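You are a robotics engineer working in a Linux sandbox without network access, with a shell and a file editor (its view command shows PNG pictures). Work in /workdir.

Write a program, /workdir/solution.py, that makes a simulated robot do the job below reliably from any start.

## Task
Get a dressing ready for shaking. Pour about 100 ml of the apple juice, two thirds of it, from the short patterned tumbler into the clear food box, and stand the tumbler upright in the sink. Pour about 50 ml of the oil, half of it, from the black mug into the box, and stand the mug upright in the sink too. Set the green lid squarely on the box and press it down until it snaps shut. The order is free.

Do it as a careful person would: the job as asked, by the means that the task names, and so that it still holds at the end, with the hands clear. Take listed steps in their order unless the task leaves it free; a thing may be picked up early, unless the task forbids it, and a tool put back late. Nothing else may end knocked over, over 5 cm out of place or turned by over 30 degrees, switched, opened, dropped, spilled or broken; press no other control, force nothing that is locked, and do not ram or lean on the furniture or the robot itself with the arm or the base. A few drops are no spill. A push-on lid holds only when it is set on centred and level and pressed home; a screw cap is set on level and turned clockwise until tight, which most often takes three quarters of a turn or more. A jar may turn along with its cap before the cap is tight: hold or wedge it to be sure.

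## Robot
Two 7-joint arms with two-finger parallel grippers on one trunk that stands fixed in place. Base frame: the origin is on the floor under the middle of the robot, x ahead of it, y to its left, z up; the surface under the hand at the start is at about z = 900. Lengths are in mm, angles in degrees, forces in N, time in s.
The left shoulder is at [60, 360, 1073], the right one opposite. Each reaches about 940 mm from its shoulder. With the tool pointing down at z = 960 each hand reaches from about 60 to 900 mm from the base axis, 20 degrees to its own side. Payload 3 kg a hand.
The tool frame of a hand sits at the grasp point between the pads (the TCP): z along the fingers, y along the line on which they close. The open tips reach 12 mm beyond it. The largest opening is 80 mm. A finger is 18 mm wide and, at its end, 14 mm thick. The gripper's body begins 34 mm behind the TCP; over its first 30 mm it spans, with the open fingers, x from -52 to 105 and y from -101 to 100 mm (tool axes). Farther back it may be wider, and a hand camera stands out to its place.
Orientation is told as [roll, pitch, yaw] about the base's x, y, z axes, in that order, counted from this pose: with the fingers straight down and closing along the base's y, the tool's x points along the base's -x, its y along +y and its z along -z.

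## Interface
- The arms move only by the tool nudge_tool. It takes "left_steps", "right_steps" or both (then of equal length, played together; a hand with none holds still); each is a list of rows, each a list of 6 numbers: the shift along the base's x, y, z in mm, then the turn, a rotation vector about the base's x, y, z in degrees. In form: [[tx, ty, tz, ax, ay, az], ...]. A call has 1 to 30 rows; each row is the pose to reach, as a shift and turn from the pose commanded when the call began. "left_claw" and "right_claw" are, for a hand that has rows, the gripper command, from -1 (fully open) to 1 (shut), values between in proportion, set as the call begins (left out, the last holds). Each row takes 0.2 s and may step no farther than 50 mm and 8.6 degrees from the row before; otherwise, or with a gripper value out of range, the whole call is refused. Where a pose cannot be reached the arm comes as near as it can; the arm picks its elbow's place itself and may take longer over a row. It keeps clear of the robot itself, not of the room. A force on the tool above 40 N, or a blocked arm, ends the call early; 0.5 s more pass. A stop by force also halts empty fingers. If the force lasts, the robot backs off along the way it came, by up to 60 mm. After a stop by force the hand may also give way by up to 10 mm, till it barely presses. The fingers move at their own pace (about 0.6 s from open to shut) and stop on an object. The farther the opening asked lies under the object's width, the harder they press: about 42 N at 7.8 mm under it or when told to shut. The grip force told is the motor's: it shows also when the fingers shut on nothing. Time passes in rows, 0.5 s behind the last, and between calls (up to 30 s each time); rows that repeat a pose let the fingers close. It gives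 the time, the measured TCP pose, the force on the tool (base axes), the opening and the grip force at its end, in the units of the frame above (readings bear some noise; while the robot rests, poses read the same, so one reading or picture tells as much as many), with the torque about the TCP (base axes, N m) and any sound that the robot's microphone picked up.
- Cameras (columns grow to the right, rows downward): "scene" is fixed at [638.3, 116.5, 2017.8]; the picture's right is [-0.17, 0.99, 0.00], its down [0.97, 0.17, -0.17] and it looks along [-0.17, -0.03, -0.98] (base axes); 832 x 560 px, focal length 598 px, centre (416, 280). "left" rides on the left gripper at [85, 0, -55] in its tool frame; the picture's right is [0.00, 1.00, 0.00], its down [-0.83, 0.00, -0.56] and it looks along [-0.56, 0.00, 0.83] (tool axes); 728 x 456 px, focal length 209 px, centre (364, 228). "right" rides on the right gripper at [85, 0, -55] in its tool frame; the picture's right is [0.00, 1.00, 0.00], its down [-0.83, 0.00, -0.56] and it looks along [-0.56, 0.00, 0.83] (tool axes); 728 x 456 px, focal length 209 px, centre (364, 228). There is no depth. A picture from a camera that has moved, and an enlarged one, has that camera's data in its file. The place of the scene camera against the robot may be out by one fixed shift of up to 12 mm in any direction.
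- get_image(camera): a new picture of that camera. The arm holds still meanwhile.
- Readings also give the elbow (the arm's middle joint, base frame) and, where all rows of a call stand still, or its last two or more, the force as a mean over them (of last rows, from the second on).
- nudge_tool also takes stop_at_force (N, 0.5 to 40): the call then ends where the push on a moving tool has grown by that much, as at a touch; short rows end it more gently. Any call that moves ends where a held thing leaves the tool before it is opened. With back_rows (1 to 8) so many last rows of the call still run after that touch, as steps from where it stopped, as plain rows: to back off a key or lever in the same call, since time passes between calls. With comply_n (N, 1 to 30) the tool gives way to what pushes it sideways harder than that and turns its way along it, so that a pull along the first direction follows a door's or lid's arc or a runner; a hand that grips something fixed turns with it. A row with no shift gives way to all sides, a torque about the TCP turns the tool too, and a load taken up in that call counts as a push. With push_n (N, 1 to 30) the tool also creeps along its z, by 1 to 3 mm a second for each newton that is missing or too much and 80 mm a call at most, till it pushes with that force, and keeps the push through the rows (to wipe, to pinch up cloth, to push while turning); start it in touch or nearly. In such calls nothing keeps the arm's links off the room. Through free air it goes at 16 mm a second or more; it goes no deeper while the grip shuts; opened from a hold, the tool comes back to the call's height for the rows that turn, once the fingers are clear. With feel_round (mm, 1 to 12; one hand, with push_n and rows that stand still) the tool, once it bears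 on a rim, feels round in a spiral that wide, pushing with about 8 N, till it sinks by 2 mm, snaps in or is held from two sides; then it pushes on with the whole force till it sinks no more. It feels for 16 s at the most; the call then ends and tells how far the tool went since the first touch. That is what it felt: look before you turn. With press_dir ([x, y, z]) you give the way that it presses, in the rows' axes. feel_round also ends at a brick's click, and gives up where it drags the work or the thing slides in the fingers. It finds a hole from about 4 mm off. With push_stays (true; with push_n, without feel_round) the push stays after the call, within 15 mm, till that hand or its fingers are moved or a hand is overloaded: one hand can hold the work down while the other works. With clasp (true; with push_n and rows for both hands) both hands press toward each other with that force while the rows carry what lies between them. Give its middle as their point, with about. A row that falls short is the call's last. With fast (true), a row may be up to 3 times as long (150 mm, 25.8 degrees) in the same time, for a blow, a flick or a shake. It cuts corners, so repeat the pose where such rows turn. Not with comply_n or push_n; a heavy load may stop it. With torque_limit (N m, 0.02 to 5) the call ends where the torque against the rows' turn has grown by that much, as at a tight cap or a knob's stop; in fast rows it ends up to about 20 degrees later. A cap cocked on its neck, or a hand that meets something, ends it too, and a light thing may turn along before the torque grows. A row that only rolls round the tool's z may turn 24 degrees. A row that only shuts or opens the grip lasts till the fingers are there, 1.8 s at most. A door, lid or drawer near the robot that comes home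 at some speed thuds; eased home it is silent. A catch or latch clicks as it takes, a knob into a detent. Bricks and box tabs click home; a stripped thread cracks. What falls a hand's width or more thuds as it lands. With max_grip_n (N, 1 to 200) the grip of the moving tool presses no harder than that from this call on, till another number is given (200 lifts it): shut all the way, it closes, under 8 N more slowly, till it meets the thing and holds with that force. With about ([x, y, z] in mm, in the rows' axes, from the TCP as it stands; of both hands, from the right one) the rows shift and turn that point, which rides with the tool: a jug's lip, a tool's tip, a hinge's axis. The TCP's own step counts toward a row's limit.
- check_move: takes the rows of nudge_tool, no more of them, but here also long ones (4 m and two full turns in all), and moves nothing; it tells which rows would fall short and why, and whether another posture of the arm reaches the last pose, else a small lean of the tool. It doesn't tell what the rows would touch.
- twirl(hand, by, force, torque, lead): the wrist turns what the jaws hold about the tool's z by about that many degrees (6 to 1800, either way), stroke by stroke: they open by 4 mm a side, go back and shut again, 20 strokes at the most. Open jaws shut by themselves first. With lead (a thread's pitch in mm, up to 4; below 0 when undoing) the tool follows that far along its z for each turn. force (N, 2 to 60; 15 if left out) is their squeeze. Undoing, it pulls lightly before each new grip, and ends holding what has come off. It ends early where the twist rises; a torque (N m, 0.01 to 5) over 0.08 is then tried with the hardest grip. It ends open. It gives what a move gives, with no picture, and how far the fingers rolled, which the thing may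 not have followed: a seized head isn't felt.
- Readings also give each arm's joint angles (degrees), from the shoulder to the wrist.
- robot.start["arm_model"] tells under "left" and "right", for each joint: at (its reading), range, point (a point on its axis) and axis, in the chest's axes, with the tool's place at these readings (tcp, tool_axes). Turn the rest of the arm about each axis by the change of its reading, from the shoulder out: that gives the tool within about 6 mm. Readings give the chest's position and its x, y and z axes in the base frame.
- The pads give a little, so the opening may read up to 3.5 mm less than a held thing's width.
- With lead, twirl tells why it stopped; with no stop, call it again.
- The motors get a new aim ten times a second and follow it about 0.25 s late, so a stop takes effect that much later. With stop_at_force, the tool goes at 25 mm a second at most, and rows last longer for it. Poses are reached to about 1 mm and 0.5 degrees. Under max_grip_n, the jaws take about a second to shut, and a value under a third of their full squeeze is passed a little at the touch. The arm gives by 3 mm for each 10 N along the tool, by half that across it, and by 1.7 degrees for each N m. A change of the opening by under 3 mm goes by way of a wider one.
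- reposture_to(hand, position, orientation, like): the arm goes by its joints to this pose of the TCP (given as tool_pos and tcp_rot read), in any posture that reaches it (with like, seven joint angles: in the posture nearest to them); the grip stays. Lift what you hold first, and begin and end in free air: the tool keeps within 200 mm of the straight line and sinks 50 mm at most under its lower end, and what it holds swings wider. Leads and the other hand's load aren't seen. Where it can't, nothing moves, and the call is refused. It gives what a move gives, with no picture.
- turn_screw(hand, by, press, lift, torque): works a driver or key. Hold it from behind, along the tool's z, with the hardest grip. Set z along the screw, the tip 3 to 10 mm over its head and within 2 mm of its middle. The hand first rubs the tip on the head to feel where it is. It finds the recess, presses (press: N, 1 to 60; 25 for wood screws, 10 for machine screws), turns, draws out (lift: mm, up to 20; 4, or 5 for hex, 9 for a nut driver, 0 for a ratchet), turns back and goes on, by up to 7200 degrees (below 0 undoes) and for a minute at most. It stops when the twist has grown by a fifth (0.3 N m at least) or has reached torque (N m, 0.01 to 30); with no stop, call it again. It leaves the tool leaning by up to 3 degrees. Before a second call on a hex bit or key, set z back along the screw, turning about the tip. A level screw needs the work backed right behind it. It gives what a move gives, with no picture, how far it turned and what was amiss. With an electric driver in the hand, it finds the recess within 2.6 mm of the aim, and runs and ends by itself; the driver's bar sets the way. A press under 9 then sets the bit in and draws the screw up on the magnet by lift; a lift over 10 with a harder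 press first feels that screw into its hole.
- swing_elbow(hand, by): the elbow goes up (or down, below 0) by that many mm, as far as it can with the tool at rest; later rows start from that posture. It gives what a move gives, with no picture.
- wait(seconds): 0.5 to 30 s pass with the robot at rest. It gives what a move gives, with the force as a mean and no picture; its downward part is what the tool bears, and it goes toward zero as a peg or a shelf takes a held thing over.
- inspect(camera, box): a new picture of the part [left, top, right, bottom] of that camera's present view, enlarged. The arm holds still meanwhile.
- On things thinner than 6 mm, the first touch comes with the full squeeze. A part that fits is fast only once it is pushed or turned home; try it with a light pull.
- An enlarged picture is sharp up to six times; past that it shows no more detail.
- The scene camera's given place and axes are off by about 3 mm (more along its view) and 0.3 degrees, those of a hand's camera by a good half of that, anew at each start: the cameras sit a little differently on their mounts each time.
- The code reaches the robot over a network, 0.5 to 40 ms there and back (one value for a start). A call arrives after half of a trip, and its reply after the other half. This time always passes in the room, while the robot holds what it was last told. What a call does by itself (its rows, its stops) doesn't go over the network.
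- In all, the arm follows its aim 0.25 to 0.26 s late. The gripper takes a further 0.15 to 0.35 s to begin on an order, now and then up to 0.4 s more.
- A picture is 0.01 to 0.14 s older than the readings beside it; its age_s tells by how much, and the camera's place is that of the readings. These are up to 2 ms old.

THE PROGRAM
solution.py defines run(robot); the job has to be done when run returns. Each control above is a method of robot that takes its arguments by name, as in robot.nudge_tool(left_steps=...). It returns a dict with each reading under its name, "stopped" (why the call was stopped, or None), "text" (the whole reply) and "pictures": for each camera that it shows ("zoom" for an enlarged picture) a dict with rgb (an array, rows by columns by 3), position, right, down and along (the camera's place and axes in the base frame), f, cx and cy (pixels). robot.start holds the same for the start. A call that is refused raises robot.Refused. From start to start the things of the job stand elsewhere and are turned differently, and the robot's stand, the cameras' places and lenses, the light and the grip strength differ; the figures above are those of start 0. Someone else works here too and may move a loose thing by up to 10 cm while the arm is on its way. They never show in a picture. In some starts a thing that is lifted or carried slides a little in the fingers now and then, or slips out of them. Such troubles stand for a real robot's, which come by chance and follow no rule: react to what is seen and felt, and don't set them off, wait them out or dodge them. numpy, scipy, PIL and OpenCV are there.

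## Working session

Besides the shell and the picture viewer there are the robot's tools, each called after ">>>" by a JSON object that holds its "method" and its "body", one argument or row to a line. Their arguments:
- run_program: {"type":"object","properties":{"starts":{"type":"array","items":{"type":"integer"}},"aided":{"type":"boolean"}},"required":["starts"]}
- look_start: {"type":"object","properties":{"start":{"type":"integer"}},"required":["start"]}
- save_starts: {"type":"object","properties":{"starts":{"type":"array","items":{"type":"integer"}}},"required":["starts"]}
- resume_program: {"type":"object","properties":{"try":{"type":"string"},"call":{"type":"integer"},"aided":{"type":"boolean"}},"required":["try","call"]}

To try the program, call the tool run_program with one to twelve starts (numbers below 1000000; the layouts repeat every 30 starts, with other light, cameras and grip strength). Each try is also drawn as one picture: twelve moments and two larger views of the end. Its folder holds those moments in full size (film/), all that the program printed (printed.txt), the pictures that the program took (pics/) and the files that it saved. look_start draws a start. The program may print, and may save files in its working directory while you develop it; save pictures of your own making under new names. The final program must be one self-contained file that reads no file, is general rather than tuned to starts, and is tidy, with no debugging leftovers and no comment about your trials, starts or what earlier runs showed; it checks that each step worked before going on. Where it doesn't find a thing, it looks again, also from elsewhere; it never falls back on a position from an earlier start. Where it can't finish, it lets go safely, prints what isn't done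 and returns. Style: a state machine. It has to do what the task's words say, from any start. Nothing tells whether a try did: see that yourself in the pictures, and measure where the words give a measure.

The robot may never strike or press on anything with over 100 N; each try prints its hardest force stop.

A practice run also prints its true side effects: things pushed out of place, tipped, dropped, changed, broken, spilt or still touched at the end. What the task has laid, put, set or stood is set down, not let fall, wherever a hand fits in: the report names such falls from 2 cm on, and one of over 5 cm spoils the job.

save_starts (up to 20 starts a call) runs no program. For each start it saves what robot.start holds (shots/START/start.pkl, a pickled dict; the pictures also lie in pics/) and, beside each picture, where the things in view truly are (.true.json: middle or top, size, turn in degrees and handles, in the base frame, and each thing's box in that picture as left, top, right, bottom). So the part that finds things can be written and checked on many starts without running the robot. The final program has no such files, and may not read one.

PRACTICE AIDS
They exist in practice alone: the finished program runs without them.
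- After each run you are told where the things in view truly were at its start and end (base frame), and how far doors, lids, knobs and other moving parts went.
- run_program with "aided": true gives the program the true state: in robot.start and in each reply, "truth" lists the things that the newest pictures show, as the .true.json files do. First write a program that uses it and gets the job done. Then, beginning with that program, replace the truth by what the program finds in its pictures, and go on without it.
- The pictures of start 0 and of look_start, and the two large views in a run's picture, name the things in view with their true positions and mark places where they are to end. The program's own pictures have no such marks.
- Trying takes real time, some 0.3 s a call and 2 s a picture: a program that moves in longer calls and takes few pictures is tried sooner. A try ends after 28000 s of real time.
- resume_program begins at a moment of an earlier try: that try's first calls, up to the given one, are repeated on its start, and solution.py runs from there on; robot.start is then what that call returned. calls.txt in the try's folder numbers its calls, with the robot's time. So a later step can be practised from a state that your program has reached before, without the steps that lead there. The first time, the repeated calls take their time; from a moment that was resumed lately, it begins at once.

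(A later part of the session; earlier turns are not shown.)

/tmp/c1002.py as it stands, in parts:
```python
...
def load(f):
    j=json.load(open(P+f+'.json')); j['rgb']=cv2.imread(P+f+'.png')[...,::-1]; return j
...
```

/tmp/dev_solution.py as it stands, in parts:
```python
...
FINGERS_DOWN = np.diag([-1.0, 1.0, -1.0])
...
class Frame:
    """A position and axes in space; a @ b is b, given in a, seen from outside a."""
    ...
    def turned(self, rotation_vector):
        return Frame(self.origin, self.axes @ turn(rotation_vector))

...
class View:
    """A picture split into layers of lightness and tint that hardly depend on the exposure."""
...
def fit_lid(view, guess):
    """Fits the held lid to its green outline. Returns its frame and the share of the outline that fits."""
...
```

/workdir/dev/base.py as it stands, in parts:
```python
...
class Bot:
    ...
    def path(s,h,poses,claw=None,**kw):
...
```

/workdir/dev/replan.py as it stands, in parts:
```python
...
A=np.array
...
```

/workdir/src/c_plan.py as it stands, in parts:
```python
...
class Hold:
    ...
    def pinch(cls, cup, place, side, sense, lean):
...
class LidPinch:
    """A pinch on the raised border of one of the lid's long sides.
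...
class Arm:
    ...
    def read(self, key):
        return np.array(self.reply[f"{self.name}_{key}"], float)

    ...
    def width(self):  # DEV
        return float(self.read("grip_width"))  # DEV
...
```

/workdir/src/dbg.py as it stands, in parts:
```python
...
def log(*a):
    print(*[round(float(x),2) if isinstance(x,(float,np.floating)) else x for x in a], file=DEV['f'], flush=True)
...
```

```bash
cd /workdir; cat src/dbg.py; cat dev/replan.py
```

```text
import pickle, sys
np.set_printoptions(precision=1, suppress=True, linewidth=200)
DEV = dict(n=0, T={}, tag='', f=open('log.txt', 'w'))
TN = {'tumbler':'patterned tumbler','mug':'mug','box':'food box','lid':'lid','sink':'sink bowl','bottle':'beer bottle','drainer':'dish drainer'}
def log(*a):
    print(*[round(float(x),2) if isinstance(x,(float,np.floating)) else x for x in a], file=DEV['f'], flush=True)
def note(arm, stopped):
    ex=[l for l in arm.reply['text'].split('\n') if not l.startswith(('left_','right_','chest','time','stopped in')) and 'joints allow' not in l and 'truth' not in l]
    if ex or (stopped and 'changed by as much' not in stopped): log('  NOTE t',arm.reply['time'],ex,stopped and stopped[:90],arm.read('tool_pos'))
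    if 'force' in MODE: log('     F',arm.read('tool_pos'),arm.read('wrist_force'),np.round(arm.read('torque'),2).tolist(),'w',arm.width,float(arm.read('grip_force')))
def stage(job, state):
    DEV['tag']=state.__name__; log('==',state.__name__,max(job.left.reply['time'],job.right.reply['time']))
def keep(arm, reply):
    DEV['n']+=1
    p=list(reply['pictures'].values())[0]
    pickle.dump(dict(p,truth=reply.get('truth',[]),reply={k:v for k,v in arm.reply.items() if k.startswith(('left','right','time'))}),open(f"{DEV['n']:02d}_{DEV['tag']}.pkl",'wb'))
    for x in reply.get('truth',[]):
        x=dict({'yaw':0},**x); c=np.array(x.get('centre',x.get('top')),float); n=x['name']; o=DEV['T'].get(n)
        if n=='tall glass': DEV.setdefault('G',[]).append(c); continue
        if o is not None and n not in ('lid','patterned tumbler','mug') and (np.linalg.norm(c-o['c'])>2 or abs(x['yaw']-o['yaw'])>2): log('   moved',n,o['c'],'->',c,x['yaw'],'tilt',x.get('tilt'))
        DEV['T'][n]=dict(x,c=c)
    T=DEV['T']
    if DEV['tag'] in('aim','pour','stand_in_sink') and arm.width<12:
        for n in ('patterned tumbler','mug'):
            if n in T and T[n]['c'][2]>960: log('   INHAND',n,(T[n]['c']-arm.measured()[:3])@axes_of(arm.measured()),'tilt',T[n]['tilt'])
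    if 'lid' in T and 'food box' in T and distance(T['lid']['c'],T['food box']['c'])<40:
        b,l=T['food box'],T['lid']; d=l['c']-b['c']; y=arm.pose[3]*0+l['yaw']+wrap(b['yaw']-l['yaw'],180)
        log('   LID-BOX',DEV['n'],'a %.1f v %.1f z %.1f'%(d@heading(y),d@heading(y+90),l['c'][2]),'dyaw',wrap(l['yaw']-b['yaw'],180),'tilt',l['tilt'],'lidyaw',l['yaw'])
def seen(job, name, place, score, foot):
    t=DEV['T'].get(TN.get(name)); e=''
    if name=='glass' and DEV.get('G'): e=min((place.xy-g[:2] for g in DEV['G']),key=np.linalg.norm)
    if t is not None:
        e=np.r_[place.xy-t['c'][:2]+(17*heading(t['yaw'])[:2] if name=='mug' else 0)]
        if name in('box','lid'): e=np.r_[e,wrap(place.yaw-t['yaw'],180)]
        if name=='mug': e=(e,t['yaw']%360)
        if name=='lid': e=(e,t['tilt'])
    log('   seen',DEV['n'],name,place.xy,float(place.yaw),'score',float(score),foot,'err',e)
def first_state(job):
    if 'lean' in MODE:
        job.waiting=[]; job.to_do=['snap the lid on']; A=np.array
        job.room.places={'sink':Place(A([721.,358])),'drainer':Place(A([798.,-227]),90),'box':Place(A([430.,-177.6]),38.1),'bottle 1':Place(A([676.,74])),'glass 1':Place(A([810.,75]))}
        job.leads={'lid':[A([435.,-168]),A([490.,-371])]}; job.lid_spot=A([490.,-371]); job.tab=heading(38); job.failures=1
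        return job.take_lid
    if 'r1002' in MODE:
        job.waiting=[]; job.to_do=['snap the lid on']; A=np.array
        job.room.places={'sink':Place(A([671.,458])),'drainer':Place(A([746.9,-128.1]),90),'box':Place(A([441.,-91]),32.),'bottle 1':Place(A([626.,174])),'glass 1':Place(A([760.,175]))}
        job.leads={'lid':[A([517.,-127]),A([440.,-271])]}; job.lid_spot=A([440.,-271]); job.tab=heading(-148); job.failures=2
        return job.take_lid
    if MODE.startswith('res'):
        job.waiting=[]; job.to_do=['snap the lid on']; A=np.array
        tx,ty,bx,by,yaw,tab=map(float,MODE.split(':')[1].split(',')); tu=A([tx,ty])
        job.room.places={'sink':Place(tu+[-31,349]),'drainer':Place(tu+[46,-236],90),'box':Place(A([bx,by]),yaw),'bottle 1':Place(tu+[-76,65]),'glass 1':Place(tu+[58,66])}
        job.lid_spot=tu+[-262,-380]; job.leads={'lid':[job.right.pose[:2],job.lid_spot]}; job.tab=heading(tab); job.failures=1
        return job.take_lid
    if 'flip' in MODE:
        job.waiting=[]; job.to_do=['snap the lid on']; A=np.array
        job.room.places={'sink':Place(A([621.,408])),'drainer':Place(A([698.,-177]),90),'box':Place(A([329.,-173]),0),'bottle 1':Place(A([576.,124])),'glass 1':Place(A([710.,125]))}
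        job.leads={'lid':[A([429.,-321])]}; job.lid_spot=A([390.,-321])
        return (lambda: experiment(job)) if 'exp' in MODE else job.take_lid
    if 'lid' in MODE: job.waiting=[]; job.to_do=['snap the lid on']
    if 'lid' in MODE:
        nxt=job.next_thing
        def next_thing():
            t=DEV['T'].get('patterned tumbler')
            if t: job.room.places['drainer']=Place(t['c'][:2]+[46,-236],90)
            return nxt()
        job.next_thing=next_thing
    if 'drop' in MODE:
        rng=np.random.default_rng(int(job.left.pose[0]*10)+7); arm=job.right; orig=arm.play; st=dict(n=3)
        def play(poses,opening=None,**o):
            if DEV['tag']=='lay_lid' and st['n'] and job.lid_pinch and not o and opening is None and len(poses)>6 and rng.random()<0.65:
                k=int(rng.integers(1,len(poses)-2)); st['n']-=1
                r=orig(poses[:k])
                if r: return r
                job.failures=0; log('STAGED DROP at',poses[k]); orig(poses[k:k+3],18.0); return 'staged drop'
            return orig(poses,opening,**o)
        arm.play=play
    if 'edge' in MODE:
        def staged():
            del job.lay_lid
            arm,box,pinch=job.right,job.room.places['box'],job.lid_pinch
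            out=max((heading(box.yaw+a) for a in (90,-90)),key=lambda v:-v[1]-0.3*v[0])
            z=out*np.sin(np.radians(82))+UP*np.cos(np.radians(82)); best=None
            for sg in (1,-1):
                x=sg*np.cross(UP,out); lid=Frame(box.point(z=958)+60*out,np.c_[x,np.cross(z,x),z]); t=lid@pinch.held.inverse()
                if best is None or t.origin[2]>best.origin[2]: best=t
            goal=arm.pose_for(best.origin,best.axes); log('stage',goal)
            arm.travel(job.room,shifted(goal,30*UP+20*out),pinch.spheres(),['counter'],speed=100); arm.feel(goal,6)
            arm.open_fingers(30); job.lid_pinch=None; arm.picture()
            arm.move([drawn_back(arm.pose,40),shifted(drawn_back(arm.pose,40),120*UP)],speed=60); arm.picture()
            job.leads['lid']=[best.origin[:2]]
            return job.take_lid
        job.lay_lid=staged
    if 'moved' in MODE:
        rng=np.random.default_rng(int(job.left.pose[0]*10))
        def once(name,what):
            orig=getattr(job,name); done=set()
            def f():
                if job.cup not in done:
                    done.add(job.cup); n=what or job.cup.name; d=95*heading(rng.uniform(0,360))[:2]; log('CORRUPT',n,d)
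                    if n=='box': job.room.places[n]=Place(job.room.places[n].xy+d,job.room.places[n].yaw+rng.uniform(-30,30))
                    else: job.leads[n]=[job.leads[n][0]+d]
                return orig()
            f.__name__=name; setattr(job,name,f)
        once('take_cup',None); once('aim','box'); once('take_lid','lid'); once('lay_lid','box')
    if 'giveup' in MODE:
        def broken(): raise Trouble('staged')
        job.waiting=[MUG]; job.to_do=['stand the mug in the sink','snap the lid on']
        job.stand_in_sink=job.lay_lid=broken
    if 'dry' in MODE:
        def pour(): job.left.picture(); job.tick_off(f'pour the {job.cup.liquid}'); return job.stand_in_sink
        job.pour=pour
    return job.survey
def prepare(robot):
    if 'arm_model' not in robot.start: robot.start['arm_model']={'left': {'at': [6.71, -4.14, 3.94, 102.0, 0.33, 82.11, 10.54], 'range': [[-164.0, 164.0], [-99.0, 99.0], [-164.0, 164.0], [6.0, 174.0], [-164.0, 164.0], [-33.0, 179.0], [-209.0, 119.0]], 'point': [[60.0, 360.0, 0.0], [60.0, 360.0, 0.0], [37.3, 362.7, 315.2], [118.2, 347.5, 321.1], [503.1, 275.0, 350.3], [503.1, 275.0, 350.3], [589.7, 258.8, 243.3]], 'axis': [[0.0, 0.0, -1.0], [0.1168, 0.9932, 0.0], [0.0717, -0.0084, -0.9974], [0.1845, 0.9828, 0.005], [-0.9737, 0.1821, 0.1369], [0.1837, 0.983, -0.0008], [-0.0003, 0.0009, 1.0]], 'slides': [False, False, False, False, False, False, False], 'tcp': [589.7, 258.7, 143.3], 'tool_axes': [[-1.0, 0.0009, -0.0003], [0.0009, 1.0, -0.0009], [0.0003, -0.0009, -1.0]]}, 'right': {'at': [13.51, -10.04, 5.72, 107.25, 1.01, 82.74, 19.03], 'range': [[-164.0, 164.0], [-99.0, 99.0], [-164.0, 164.0], [6.0, 174.0], [-164.0, 164.0], [-33.0, 179.0], [-209.0, 119.0]], 'point': [[60.0, -360.0, 0.0], [60.0, -360.0, 0.0], [6.4, -372.9, 311.2], [83.1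, -346.0, 325.5], [452.6, -217.1, 358.8], [452.6, -217.1, 358.8], [535.8, -188.4, 251.8]], 'axis': [[0.0, 0.0, 1.0], [-0.2337, 0.9723, 0.0], [-0.1695, -0.0407, 0.9847], [-0.3279, 0.9445, -0.0174], [0.9378, 0.3233, -0.1264], [-0.3259, 0.9454, 0.0001], [0.0, 0.0001, -1.0]], 'slides': [False, False, False, False, False, False, False], 'tcp': [535.8, -188.4, 151.8], 'tool_axes': [[-1.0, 0.0002, 0.0], [0.0002, 1.0, 0.0001], [0.0, 0.0001, -1.0]]}}
def experiment(job):
    arm,room=job.right,job.room
    def rel(tag):
        arm.picture(); l=DEV['T']['lid']; m=arm.measured()
        log(tag,'t',arm.reply['time'],'inhand',(l['c']-m[:3])@axes_of(m),'tilt',l['tilt'],'w',arm.width,'f',float(arm.read('grip_force')),'z',m[2],arm.read('wrist_force'))
    job.take_lid(); rel('lifted')
    low=arm.pose
    for k in range(2):
        arm.weigh(3.0); rel('held')
    for k in range(5):
        arm.move([shifted(low,(40,-60,0))+[0,0,0,40,0,0]],speed=130); rel('out')
        arm.move([low],speed=130); rel('back')
    return None
import pickle,sys,types,os,time,json
os.environ.setdefault('SHOW','taking lidplan turnplan slideplan')
sys.argv=sys.argv[:1]
exec(open('/workdir/dev/plan_test.py').read().split("if __name__")[0])
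exec(open('/workdir/src/b_vision.py').read())
A=np.array
def pic(f):
    p=json.load(open(f+'.json')); p['rgb']=cv2.imread(f+'.png')[...,::-1]; return p
def setup(s,f):
    p=pic(f); st=pickle.load(open(f'/workdir/shots/{s}/start.pkl','rb')); arm=Fake(types.SimpleNamespace(start=st),'right')
    arm.move([A(( 330, -640, 1280, 0, 0, 0.))])
    B=A([p['right'],p['down'],p['along']]); T=A([[0,1,0],[-.83,0,-.56],[-.56,0,.83]]); axes=B.T@T; u,_,v=np.linalg.svd(axes); axes=u@v
    arm.move([arm.pose_for(A(p['position'])-axes@CAMERA,axes)])
    room=Room(); room.places={k:v for k,v in places(s).items() if k not in('tumbler','mug','lid')}
    return arm,room,View(p)
if __name__=='__main__':
  for s,f,l in ((4,'056_start94/pics/090_zoom',(390,-271)),(4,'056_start94/pics/104_zoom',(390,-271)),(8,'056_start98/pics/113_zoom',(410,-90))):
    arm,room,view=setup(s,'/workdir/runs/'+f); lid=sight_lid(view,A(l,float)); print('==',f,lid.origin,lid.place.yaw,round(lid.tilt,1),arm.pose)
    flat=lid.tilt<8
    for flip in (0,180):
        L=lid.turned(flip*UP)
        if flat and L.axes[2,0]<0: continue
        if flat: L=L.place.frame(LID_ON_COUNTER).turned([0,-2.7,0])
        pinch,box=plan_lid(arm,room,lid_pinches(L),L)
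        if pinch: print('   touch',pinch.taking(arm,L),'view',pinch.viewing(arm,box))
```

```bash
cd /workdir; sed -n 304,372p src/c_plan.py; grep -n "def fit_lid" -A48 src/b_vision.py; grep -n "def sight_lid" -A32 src/b_vision.py; grep -n "BOX_TOP\b.*=\|LID_ON" src/a_geom.py
```

```text
    clearance[:, 3:] += 15  # the cup is meant to come near the box
    scores = merit(clearance[:, 1:], ease, 35.0) - length_of(paths) / 4000
    scores -= [pour_cost(pour, failed) for pour in cases]
    k = np.argmax(scores)
    log("pour", cases[k].toward, cases[k].lip_aside, scores[k], clearance[k], ease[k], paths[k, 2])  # DEV
    if not passable(clearance[k], ease[k]):
        raise Trouble("no way to tip the cup over the box")
    return cases[k], paths[k, 1:5]


def plan_set_down(arm, room, hold):
    """A spot in the front of the sink, off the drain and with room for the hand, and the route there."""
    sink = room.places["sink"]
    spots, paths = [], []
    for along, across in ((-65, 85), (-75, 65), (-50, 105)):
        spot = sink.point(along, across * hold.cup.sink_side)[:2]
        for spin in range(0, 360, 20):
            end = hold.standing(arm, spot, SINK_FLOOR, spin)
            above = at_height(end, COUNTER + hold.cup.height + 40)
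            for route in routes(arm.pose, above, lift=25):
                spots.append(Place(spot, hold.handle + spin))
                paths.append([*route, end])
    paths = np.array(paths)
    clearance, ease, _ = rate_paths(arm, room, paths, hold.spheres(), [hold.cup.name])
    scores = merit(clearance[:, 1:], ease, 35.0) - length_of(paths) / 4000
    k = np.argmax(scores)
    log("set", spots[k], scores[k], clearance[k], ease[k], paths[k, 2], paths[k, -1])  # DEV
    if not passable(clearance[k], ease[k]):
        raise Trouble("no way into the sink")
    return spots[k], paths[k, 1:]


def lid_spheres(held):
    local = beads(outline(78, 40, 21, 16), 0, 12)
    return np.c_[held.points(local[:, :3]), local[:, 3]]


@dataclass
class LidPinch:
    """A pinch on the raised border of one of the lid's long sides.

    The lid's x points to its tab, and a box's yaw to the end that the tab is to lie on.
    """
    side: int
    sense: int
    roll: float  # of the hand, outward from square to the lid

    PRESS = 2.5  # how far the fingers go on after the touch

    @property
    def held(self):
        """The lid's frame in the tool's frame, once the fingers have shut."""
        axes = FINGERS_DOWN @ turn(90 * (1 - self.sense) * UP)
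        return Frame(np.array([0, -43.3 * self.side * self.sense, 17.7]), axes)

    def spheres(self):
        return lid_spheres(self.held)

    def taking(self, arm, lid):
        """The pose at which the inner finger meets the lid."""
        roll = turn([-self.roll * self.side, 0, 0])
        tool = lid @ Frame([0, 27.2 * self.side, 5.8] + roll @ [0, 15 * self.side, 12], roll @ self.held.axes.T)
        return arm.pose_for(tool.origin, tool.axes)

    def viewing(self, arm, box):
        """A pose from which the camera sees the box beside the held lid."""
        position = box.point(25 * self.sense, -68 * self.side, BOX_TOP + 85)
        return arm.pose_for(position, turn(box.yaw * UP) @ self.held.axes.T)

188:def fit_lid(view, guess):
189-    """Fits the held lid to its green outline. Returns its frame and the share of the outline that fits."""
190-    stiffness = np.array([0.05, 0.05, 0.05, 0.3, 0.05, 5.0])  # it may slide and tip between the pads, but not twist
191-    points, normals = outline(86.6, 49.8, 31, 140)
192-    off_tab = np.abs(points[:, 1]) > 21
193-    points, normals = points[off_tab], normals[off_tab]
194-    body = np.array([np.c_[points - inset * normals, np.full(len(points), z)]
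195-                     for inset, z in ((0.0, -8.5), (0.2, 2.8), (4.4, 7.0))])
196-    index, size = np.arange(len(points)), view.pixel_size(guess.origin)
197-
198-    def lid(change):
199-        return guess @ Frame(change[:3], turn(change[3:]))
200-
201-    def misses(change):
202-        return np.sum((view.project(lid(change).points(body[level, index])) - edges) * out, 1)[clear] * size
203-
204-    change = np.zeros(6)
205-    for search in (12.0, 8.0, 5.0, 3.0, 2.0):
206-        pixels = view.project(lid(change).points(body))
207-        tangent = view.project(lid(change).points(body[1] + np.cross(UP, np.c_[normals, 0 * index]))) - pixels[1]
208-        out = tangent[:, ::-1] * [-1, 1] / np.maximum(np.linalg.norm(tangent, axis=1), 1e-6)[:, None]
209-        level = np.sum(pixels * out, -1).argmax(0)
210-        offsets = np.linspace(-1, 1, 49) * max(search / size, 3.0)
211-        lines = pixels[level, index][:, None] + offsets[:, None] * out[:, None]
212-        green = view.sample("green", lines, 1.0)
213-        edges = lines[index, np.nan_to_num(green[:, :-6] - green[:, 6:]).argmax(1) + 3]
214-        clear = (green[:, 0] - green[:, -1] > 0.1) & (green[:, -1] < 0.13)
215-        if clear.sum() < 30:
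216-            return guess, 0.0
217-        scale = search / 3
218-        change = least_squares(lambda x: np.r_[scale * np.arctan(misses(x) / scale), stiffness * x], change).x
219-    return lid(change), np.sum(np.abs(misses(change)) < 1.0) / len(points)
220-
156:def sight_lid(view, xy):
157-    """The frame of the lid near xy, however it lies, from its green silhouette; None if it is not there."""
158-    near = np.r_[xy, COUNTER + 35]
159-    size = view.pixel_size(near)
160-    green = cv2.GaussianBlur(view.layers["green"], (0, 0), 1.0)
161-    contours, _ = cv2.findContours(np.uint8(green > 0.13), cv2.RETR_EXTERNAL, cv2.CHAIN_APPROX_SIMPLE)
162-    patches = [contour[:, 0] for contour in contours if cv2.contourArea(contour) * size ** 2 > 3500]
163-    points, normals = outline(86.0, 49.9, 30.7, 60)
164-    body = [np.c_[points - inset * normals, np.full(60, z)] for inset, z in ((0, -8.5), (0.2, 6.1), (3.4, 9.3))]
165-    flaps = [(x, y, z) for x in (-86, 86) for y in (-24.5, 24.5) for z in (0, -18)]
166-    body, ways = np.vstack([*body, flaps]), circle(1, 48)[1]
167-    for patch in sorted(patches, key=lambda patch: distance(patch.mean(0), view.project(near))):
168-        farthest = patch[np.argmax(patch @ ways.T, 0)]
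169-        whole = np.all((farthest > 2) & (farthest < 2 * view.centre - 2), 1)
170-        reaches = np.sum(farthest * ways, 1)
171-
172-        def misses(change, guess):
173-            pixels = view.project((guess @ Frame(change[:3], turn(change[3:]))).points(body))
174-            return ((pixels @ ways.T).max(0) - reaches)[whole] * size
175-
176-        if whole.sum() > 20:
177-            guesses = [Frame(near, turn(yaw * UP) @ turn([roll, 0, 0]))
178-                       for yaw in (0, 45, 90, 135) for roll in (-145, -35, 35, 145)]
179-            fits = [(least_squares(misses, np.zeros(6), loss="cauchy", max_nfev=60, args=(guess,)), guess)
180-                    for guess in guesses]
181-            fit, guess = min(fits, key=lambda pair: pair[0].cost)
182-            lid = guess @ Frame(fit.x[:3], turn(fit.x[3:]))
183-            if np.median(np.abs(fit.fun)) < 1.0 and COUNTER - 10 < lid.origin[2] < COUNTER + 110:
184-                return lid
185-    return None
186-
187-
188-def fit_lid(view, guess):
16:BOX_TOP = COUNTER + 61.0
17:LID_ON_COUNTER = COUNTER + 12.7  # heights of the lid's middle
18:LID_ON_RIM = BOX_TOP + 8.5
```

```bash
cd /workdir; cat runs/0[2-6]*/log.txt 2>/dev/null | grep "^pressed" | awk '{printf "%s %.0f %s\n",$2,$3,$4}' | sort | uniq -c | sort -k3,3n; echo; for f in runs/0[3-6]*/log.txt; do awk -v f=$f '/^== /{st=$2} st=="lay_lid" && /seen [0-9]+ lid/{print}' $f; done | sed 's/.*score //' | awk '{print $1, $2, $NF}' | sort -n | awk '{printf "%s | ", $0} END{print ""}' | fold -w 200
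```

```text
      3 976.3 0 
      1 22 976 True
      1 30 976 True
      2 21 976 True
     64 14 976 True
     10 14 977 True
      6 14 978 True
      1 28 979 False
      1 14 981 False
      1 21 981 False
      1 22 981 False
      1 28 982 False
      5 14 982 False
      2 28 983 False
      3 14 983 False
      3 21 983 False
      2 14 985 False
      2 14 986 False

0.38 3.66 18) | 0.56 3.7 1) | 0.58 2.61 3) | 0.62 2.87 2) | 0.63 3.62 1) | 0.63 4.72 2) | 0.65 0.33 0) | 0.66 1.49 1) | 0.66 2.31 5) | 0.67 2.72 3) | 0.68 1.67 1) | 0.68 1.69 2) | 0.7 2.41 2) | 0.7 4.
04 1) | 0.7 4.17 1) | 0.7 7.74 4) | 0.72 0.18 2) | 0.72 0.52 1) | 0.72 2.04 5) | 0.72 2.24 3) | 0.72 4.09 4) | 0.73 0.49 1) | 0.73 0.71 1) | 0.74 0.71 2) | 0.74 0.89 1) | 0.74 3.92 1) | 0.75 0.61 3) |
 0.75 1.45 2) | 0.76 0.9 2) | 0.76 4.63 5) | 0.77 1.7 2) | 0.77 5.23 8) | 0.78 1.28 1) | 0.78 1.38 1) | 0.78 1.62 0) | 0.78 2.16 0) | 0.79 0.55 2) | 0.79 0.77 1) | 0.79 1.2 1) | 0.8 1.77 1) | 0.8 3.2 
4) | 0.81 0.99 1) | 0.81 1.19 2) | 0.82 0.54 1) | 0.82 1.52 1) | 0.83 2.65 3) | 0.83 9.76 12) | 0.84 0.11 3) | 0.84 0.86 1) | 0.84 1.5 2) | 0.84 2.48 2) | 0.85 0.59 2) | 0.85 0.93 1) | 0.85 1.33 1) | 
0.85 1.84 1) | 0.85 3.18 4) | 0.86 1.53 1) | 0.87 2.67 1) | 0.88 1.64 1) | 0.89 2.03 3) | 0.9 1.16 1) | 0.9 2.25 2) | 0.9 2.27 4) | 0.9 3.31 3) | 0.91 0.12 1) | 0.91 0.45 1) | 0.91 1.22 1) | 0.91 1.77
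 1) | 0.91 2.35 3) | 0.91 2.61 2) | 0.91 3.18 3) | 0.91 3.21 4) | 0.92 1.01 2) | 0.92 1.02 1) | 0.92 2.64 2) | 0.94 0.7 1) | 0.94 2.82 3) | 0.94 2.86 3) | 0.95 0.23 1) | 0.95 1.09 0) | 0.95 1.93 1) | 
0.95 4.42 4) | 0.97 1.08 2) | 
```

```bash
cd /workdir; cat dev/plan_test.py | head -50; sed -n 1,172p src/a_geom.py | grep -n "class Frame" -A45; ls runs/060_start15 | head -50
```

```text
import pickle,json,sys,time,types,os
src=''.join(open(f'/workdir/src/{f}.py').read() for f in ('a_geom','c_plan'))
def log(*a):
    if a[0] in SHOW: print('  ',*[round(float(x),2) if isinstance(x,(float,np.floating)) else x for x in a])
SHOW=os.environ.get('SHOW','pinch pour set').split()
exec(src)
np.set_printoptions(precision=1, suppress=True, linewidth=200)
def places(s):
    t={}
    for c in ['scene','left','right']:
        for th in json.load(open(f'/workdir/shots/{s}/pics/000_{c}.true.json'))['things']: t[th['name']]=th
    if 'patterned tumbler' not in t or 'mug' not in t or 'food box' not in t: return None
    tu=np.array(t['patterned tumbler']['centre'][:2]); P={}
    P['tumbler']=Place(tu); P['bottle']=Place(tu+[-76,65]); P['glass 1']=Place(tu+[58,66]); P['glass 2']=Place(tu+[158,69]); P['drainer']=Place(tu+[46,-236],90); P['sink']=Place(tu+[-31,349]); P['lid']=Place(tu+[-262,-380],90)
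    m=t['mug']; P['mug']=Place(np.array(m['centre'][:2])-17*heading(m['yaw'])[:2],m['yaw']); b=t['food box']; P['box']=Place(np.array(b['centre'][:2]),b['yaw'])
    return P
class Fake(Arm):
    def move(self,keys,**k):
        c,e,j=rate_paths(self,Room(),[[self.pose,*keys]],steps=16); self.reply=dict(self.reply); self.reply[self.name+'_joint angles']=np.degrees(j[0]); self.pose=np.array(keys[-1]); self.worst=min(getattr(self,'worst',99),e.min())
if __name__=='__main__':
  for s in map(int,sys.argv[1:]):
    P=places(s)
    if P is None: print('skip',s); continue
    rob=types.SimpleNamespace(start=pickle.load(open(f'/workdir/shots/{s}/start.pkl','rb')))
    arm=Fake(rob,'left'); room=Room(); room.places=P; print('=====',s,P['box'],P['mug']); t0=time.time()
    arm.move([np.array((570, 90, 1240, 0, 0, 0.))])
    try:
      for cup in (TUMBLER,MUG):
        assert arm.reach(room,arm.camera_over(np.r_[P[cup.name].xy,1270 if cup is TUMBLER else 1215]))
        h=plan_pinch(arm,room,cup); g=h.standing(arm,P[cup.name].xy,COUNTER)
        arm.move([at_height(arm.pose,1150),at_height(g,1150),g]); 
        if 'q' in SHOW: print('   q',np.degrees(arm.joints))
        arm.move([shifted(g,25*UP)]); del P[cup.name]
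        p,route=plan_pour(arm,room,h,[])
        assert arm.reach(room,[h.viewing(arm,P['box'].xy,1068,spin) for spin in range(0,360,30)],h.spheres(),then=route[-1])
        p,route=plan_pour(arm,room,h,[]); arm.move([*route,*p.poses(arm,(25,50,70))]); arm.move(p.poses(arm,(25,50,70))[::-1])
        spot,route=plan_set_down(arm,room,h); arm.move([*route,at_height(route[-1],1010)]); P[cup.name]=spot
    except Trouble as e: print('TROUBLE',e)
    print('  worst ease',round(arm.worst,1))
144:class Frame:
145-    """A position and axes in space; a @ b is b, given in a, seen from outside a."""
146-    origin: np.ndarray
147-    axes: np.ndarray
148-
149-    @classmethod
150-    def of(cls, pose):
151-        return cls(pose[:3], axes_of(pose))
152-
153-    def __matmul__(self, other):
154-        return Frame(self.origin + self.axes @ other.origin, self.axes @ other.axes)
155-
156-    def turned(self, rotation_vector):
157-        return Frame(self.origin, self.axes @ turn(rotation_vector))
158-
159-    def inverse(self):
160-        return Frame(-self.origin @ self.axes, self.axes.T)
161-
162-    def points(self, local):
163-        return self.origin + np.asarray(local, float) @ self.axes.T
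164-
165-    @property
166-    def place(self):
167-        return Place(self.origin[:2], bearing(self.axes[:, 0]))
168-
169-    @property
170-    def tilt(self):
171-        return np.degrees(np.arccos(min(self.axes[2, 2], 1.0)))
172-
01_survey.pkl
02_survey.pkl
03_survey.pkl
04_take_lid.pkl
05_take_lid.pkl
06_lay_lid.pkl
07_lay_lid.pkl
08_take_lid.pkl
09_take_lid.pkl
10_take_lid.pkl
11_lay_lid.pkl
12_lay_lid.pkl
13_seat_lid.pkl
14_press_lid.pkl
15_press_lid.pkl
16_seat_lid.pkl
17_press_lid.pkl
18_press_lid.pkl
19_seat_lid.pkl
20_press_lid.pkl
21_press_lid.pkl
22_seat_lid.pkl
23_press_lid.pkl
24_press_lid.pkl
25_take_lid.pkl
26_take_lid.pkl
27_take_lid.pkl
28_lay_lid.pkl
29_lay_lid.pkl
30_take_lid.pkl
31_take_lid.pkl
32_take_lid.pkl
33_lay_lid.pkl
34_lay_lid.pkl
35_seat_lid.pkl
36_press_lid.pkl
calls.txt
film
film.png
log.txt
pics
printed.txt
solution.py
```

```bash
cd /workdir; cat > dev/fit_rolls.py <<'EOF'
import re,glob
exec(open('/workdir/dev/replan.py').read().split("if __name__=='__main__':\n  for s,f,l")[0])
for d in sorted(glob.glob('/workdir/runs/0[4-6]*')):
    if not os.path.exists(d+'/log.txt'): continue
    st=None; pinch=None
    for l in open(d+'/log.txt'):
        if l.startswith('== '): st=l.split()[1]
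        m=re.search(r'lid width.*LidPinch\(side=(-?\d), sense=(-?\d)(?:, roll=(\d+))?',l)
        if m: pinch=LidPinch(int(m[1]),int(m[2]),int(m[3] or 4))
        m=re.match(r'\s+seen (\d+) lid',l)
        if m and st=='lay_lid' and pinch:
            f=f'{d}/{int(m[1]):02d}_lay_lid.pkl'
            if not os.path.exists(f): continue
            p=pickle.load(open(f,'rb')); r=p['reply']; view=View(p)
            axes=Rotation.from_euler('xyz',r['right_tcp_rot'],degrees=True).as_matrix()@FINGERS_DOWN
            tool=Frame(A(r['right_tool_pos']),axes); t=[x for x in p['truth'] if x['name']=='lid']
            out=[]
            t0=time.time()
            for roll in (0,-14,14):
                lid,share=fit_lid(view,tool.turned([roll,0,0])@pinch.held)
                out.append((round(share,2),round(lid.tilt,1),(lid.origin-t[0]['centre']).round(1).tolist() if t else None))
            k=int(np.argmax([o[0] for o in out]))
            print(d[-12:],m[1],pinch.roll,'true',t and t[0]['tilt'],'first',out[0],'best',k,out[k] if k else '', round(time.time()-t0,2))
EOF
python dev/fit_rolls.py 2>&1 | tail -70
```

```text
/040_start33 3 4 true 4 first (np.float64(0.93), np.float64(3.7), [1.9, 1.6, -1.3]) best 0  0.14
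/041_start33 4 4 true 0 first (np.float64(0.97), np.float64(0.9), [2.6, 2.6, -1.5]) best 0  0.09
/041_start33 13 4 true 2 first (np.float64(0.95), np.float64(1.4), [1.9, 2.3, -0.5]) best 0  0.11
/041_start33 19 4 true 1 first (np.float64(0.97), np.float64(1.9), [2.2, 1.7, -1.0]) best 0  0.07
s/042_start0 13 4 true 1 first (np.float64(0.78), np.float64(0.8), [-0.4, 1.9, 3.2]) best 0  0.1
/042_start28 8 4 true 1 first (np.float64(0.78), np.float64(0.8), [-0.6, 1.9, 2.5]) best 0  0.09
/043_start24 8 4 true 3 first (np.float64(0.59), np.float64(1.9), [-1.0, -1.9, 1.9]) best 0  0.08
/043_start27 8 4 true 1 first (np.float64(0.89), np.float64(1.0), [-0.4, -3.6, 1.3]) best 0  0.08
s/043_start3 11 4 true 2 first (np.float64(0.82), np.float64(1.6), [2.4, 2.0, -1.8]) best 0  0.09
/046_start12 38 4 true 4 first (np.float64(0.78), np.float64(2.8), [-2.0, -0.6, -2.5]) best 0  0.17
s/046_start2 29 4 true 3 first (np.float64(0.59), np.float64(1.0), [-0.9, 0.9, -0.4]) best 0  0.12
/046_start22 28 4 true 2 first (np.float64(0.73), np.float64(0.7), [0.8, -1.2, 1.2]) best 0  0.12
/047_start24 13 4 true 1 first (np.float64(0.62), np.float64(2.6), [1.0, -1.8, 2.2]) best 0  0.11
s/047_start5 12 4 true 3 first (np.float64(0.84), np.float64(2.5), [0.5, -0.0, 1.1]) best 0  0.09
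s/047_start9 13 4 true 3 first (np.float64(0.89), np.float64(2.5), [1.0, -2.9, -1.0]) best 0  0.1
/048_start14 10 4 true 1 first (np.float64(0.82), np.float64(0.9), [-0.6, 0.2, 1.9]) best 0  0.1
s/048_start2 14 4 true 2 first (np.float64(0.64), np.float64(0.8), [-0.8, 0.7, -0.6]) best 0  0.1
s/048_start4 14 4 true 4 first (np.float64(0.72), np.float64(3.8), [-0.3, 2.0, -0.0]) best 0  0.09
53_start1002 11 4 true 1 first (np.float64(0.66), np.float64(1.5), [1.1, 1.2, -0.0]) best 0  0.1
s/054_start0 11 4 true 1 first (np.float64(0.78), np.float64(1.4), [-0.5, 2.2, 3.3]) best 0  0.11
s/054_start0 35 4 true 2 first (np.float64(0.9), np.float64(2.3), [0.1, 0.6, 3.2]) best 0  0.1
s/054_start0 53 4 true 1 first (np.float64(0.82), np.float64(0.5), [-0.4, -1.7, 4.0]) best 1 (np.float64(0.84), np.float64(0.3), [-0.4, -1.7, 3.7]) 0.09
/054_start12 19 4 true 3 first (np.float64(0.94), np.float64(2.8), [3.2, 1.9, -2.2]) best 0  0.08
/054_start12 25 4 true 3 first (np.float64(0.94), np.float64(2.9), [3.7, 1.4, -1.8]) best 0  0.09
/054_start15 11 4 true 1 first (np.float64(0.8), np.float64(1.8), [1.1, -2.5, 1.2]) best 0  0.1
/054_start17 6 4 true 1 first (np.float64(0.85), np.float64(0.9), [0.9, 3.5, 1.1]) best 1 (np.float64(0.89), np.float64(1.5), [1.0, 3.4, 0.8]) 0.08
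/054_start19 6 4 true 1 first (np.float64(0.82), np.float64(1.5), [-0.6, -0.7, -1.7]) best 0  0.11
s/054_start2 25 4 true 2 first (np.float64(0.62), np.float64(2.9), [-0.4, 0.8, -0.2]) best 0  0.11
/054_start21 15 4 true 5 first (np.float64(0.76), np.float64(4.6), [2.5, 0.1, -1.1]) best 0  0.13
/054_start24 11 4 true 1 first (np.float64(0.63), np.float64(3.6), [0.4, -1.7, 2.7]) best 0  0.11
/054_start28 6 4 true 1 first (np.float64(0.81), np.float64(1.0), [-1.2, 2.1, 2.3]) best 0  0.09
/054_start28 19 4 true 3 first (np.float64(0.89), np.float64(2.0), [-0.2, 0.0, 3.2]) best 0  0.12
s/054_start4 11 4 true 1 first (np.float64(0.73), np.float64(0.5), [0.1, 1.5, -0.6]) best 0  0.09
s/054_start5 15 4 true 4 first (np.float64(0.85), np.float64(3.2), [0.8, 0.1, 0.8]) best 0  0.1
s/055_start0 6 4 true 2 first (np.float64(0.79), np.float64(0.6), [-0.7, 2.1, 3.0]) best 0  0.08
s/055_start0 12 4 true 1 first (np.float64(0.91), np.float64(1.8), [0.3, 0.6, 3.6]) best 0  0.1
/055_start12 35 4 true 2 first (np.float64(0.7), np.float64(2.4), [3.2, 3.0, -5.7]) best 0  0.09
s/055_start2 19 4 true 5 first (np.float64(0.72), np.float64(2.0), [-0.5, 0.2, -2.7]) best 0  0.1
/055_start21 30 4 true 1 first (np.float64(0.89), np.float64(1.7), [-3.5, -1.7, -0.2]) best 0  0.08
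/055_start28 6 4 true 1 first (np.float64(0.79), np.float64(1.2), [-1.0, 1.7, 2.6]) best 0  0.08
/055_start28 16 4 true 4 first (np.float64(0.91), np.float64(3.2), [-0.2, 0.2, 2.3]) best 0  0.1
s/055_start6 11 13 true 8 first (np.float64(0.77), np.float64(5.2), [-0.7, 1.4, 0.1]) best 0  0.08
s/055_start6 16 4 true 0 first (np.float64(0.66), np.float64(0.2), [-1.3, 1.1, -2.4]) best 1 (np.float64(0.8), np.float64(4.1), [-1.2, 1.1, -0.6]) 0.1
/057_start98 4 4 true 1 first (np.float64(0.95), np.float64(0.2), [1.1, -0.3, 0.8]) best 0  0.1
/060_start14 6 4 true 1 first (np.float64(0.85), np.float64(1.3), [-0.9, -0.4, 1.6]) best 0  0.08
/060_start14 16 4 true 2 first (np.float64(0.84), np.float64(1.5), [-1.2, -1.8, 1.9]) best 0  0.08
/060_start14 31 4 true 2 first (np.float64(0.85), np.float64(0.6), [-1.5, -2.3, 1.6]) best 0  0.09
/060_start15 11 22 true 18 first (np.float64(0.38), np.float64(3.7), [-1.2, 3.0, 9.9]) best 2 (np.float64(0.74), np.float64(14.4), [-0.9, 4.1, -1.7]) 0.09
/060_start15 33 13 true 12 first (np.float64(0.83), np.float64(9.8), [0.2, 3.4, -0.7]) best 0  0.09
s/060_start2 19 4 true 2 first (np.float64(0.66), np.float64(1.7), [-0.3, 1.2, 0.1]) best 0  0.09
/060_start20 19 4 true 2 first (np.float64(0.84), np.float64(2.5), [-0.6, 2.1, 2.3]) best 0  0.09
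/060_start22 6 4 true 1 first (np.float64(0.91), np.float64(0.1), [-1.6, 1.0, 3.2]) best 0  0.08
/060_start27 6 4 true 3 first (np.float64(0.91), np.float64(3.2), [0.6, -1.8, 0.4]) best 0  0.08
s/060_start4 16 4 true 1 first (np.float64(0.73), np.float64(0.5), [-0.2, 1.9, -0.5]) best 0  0.09
s/060_start8 19 4 true 2 first (np.float64(0.63), np.float64(4.7), [-1.6, 2.5, -1.6]) best 2 (np.float64(0.69), np.float64(13.4), [-5.0, 1.6, -13.1]) 0.11
s/060_start9 11 4 true 5 first (np.float64(0.66), np.float64(2.3), [1.3, 1.9, -2.0]) best 0  0.1
```

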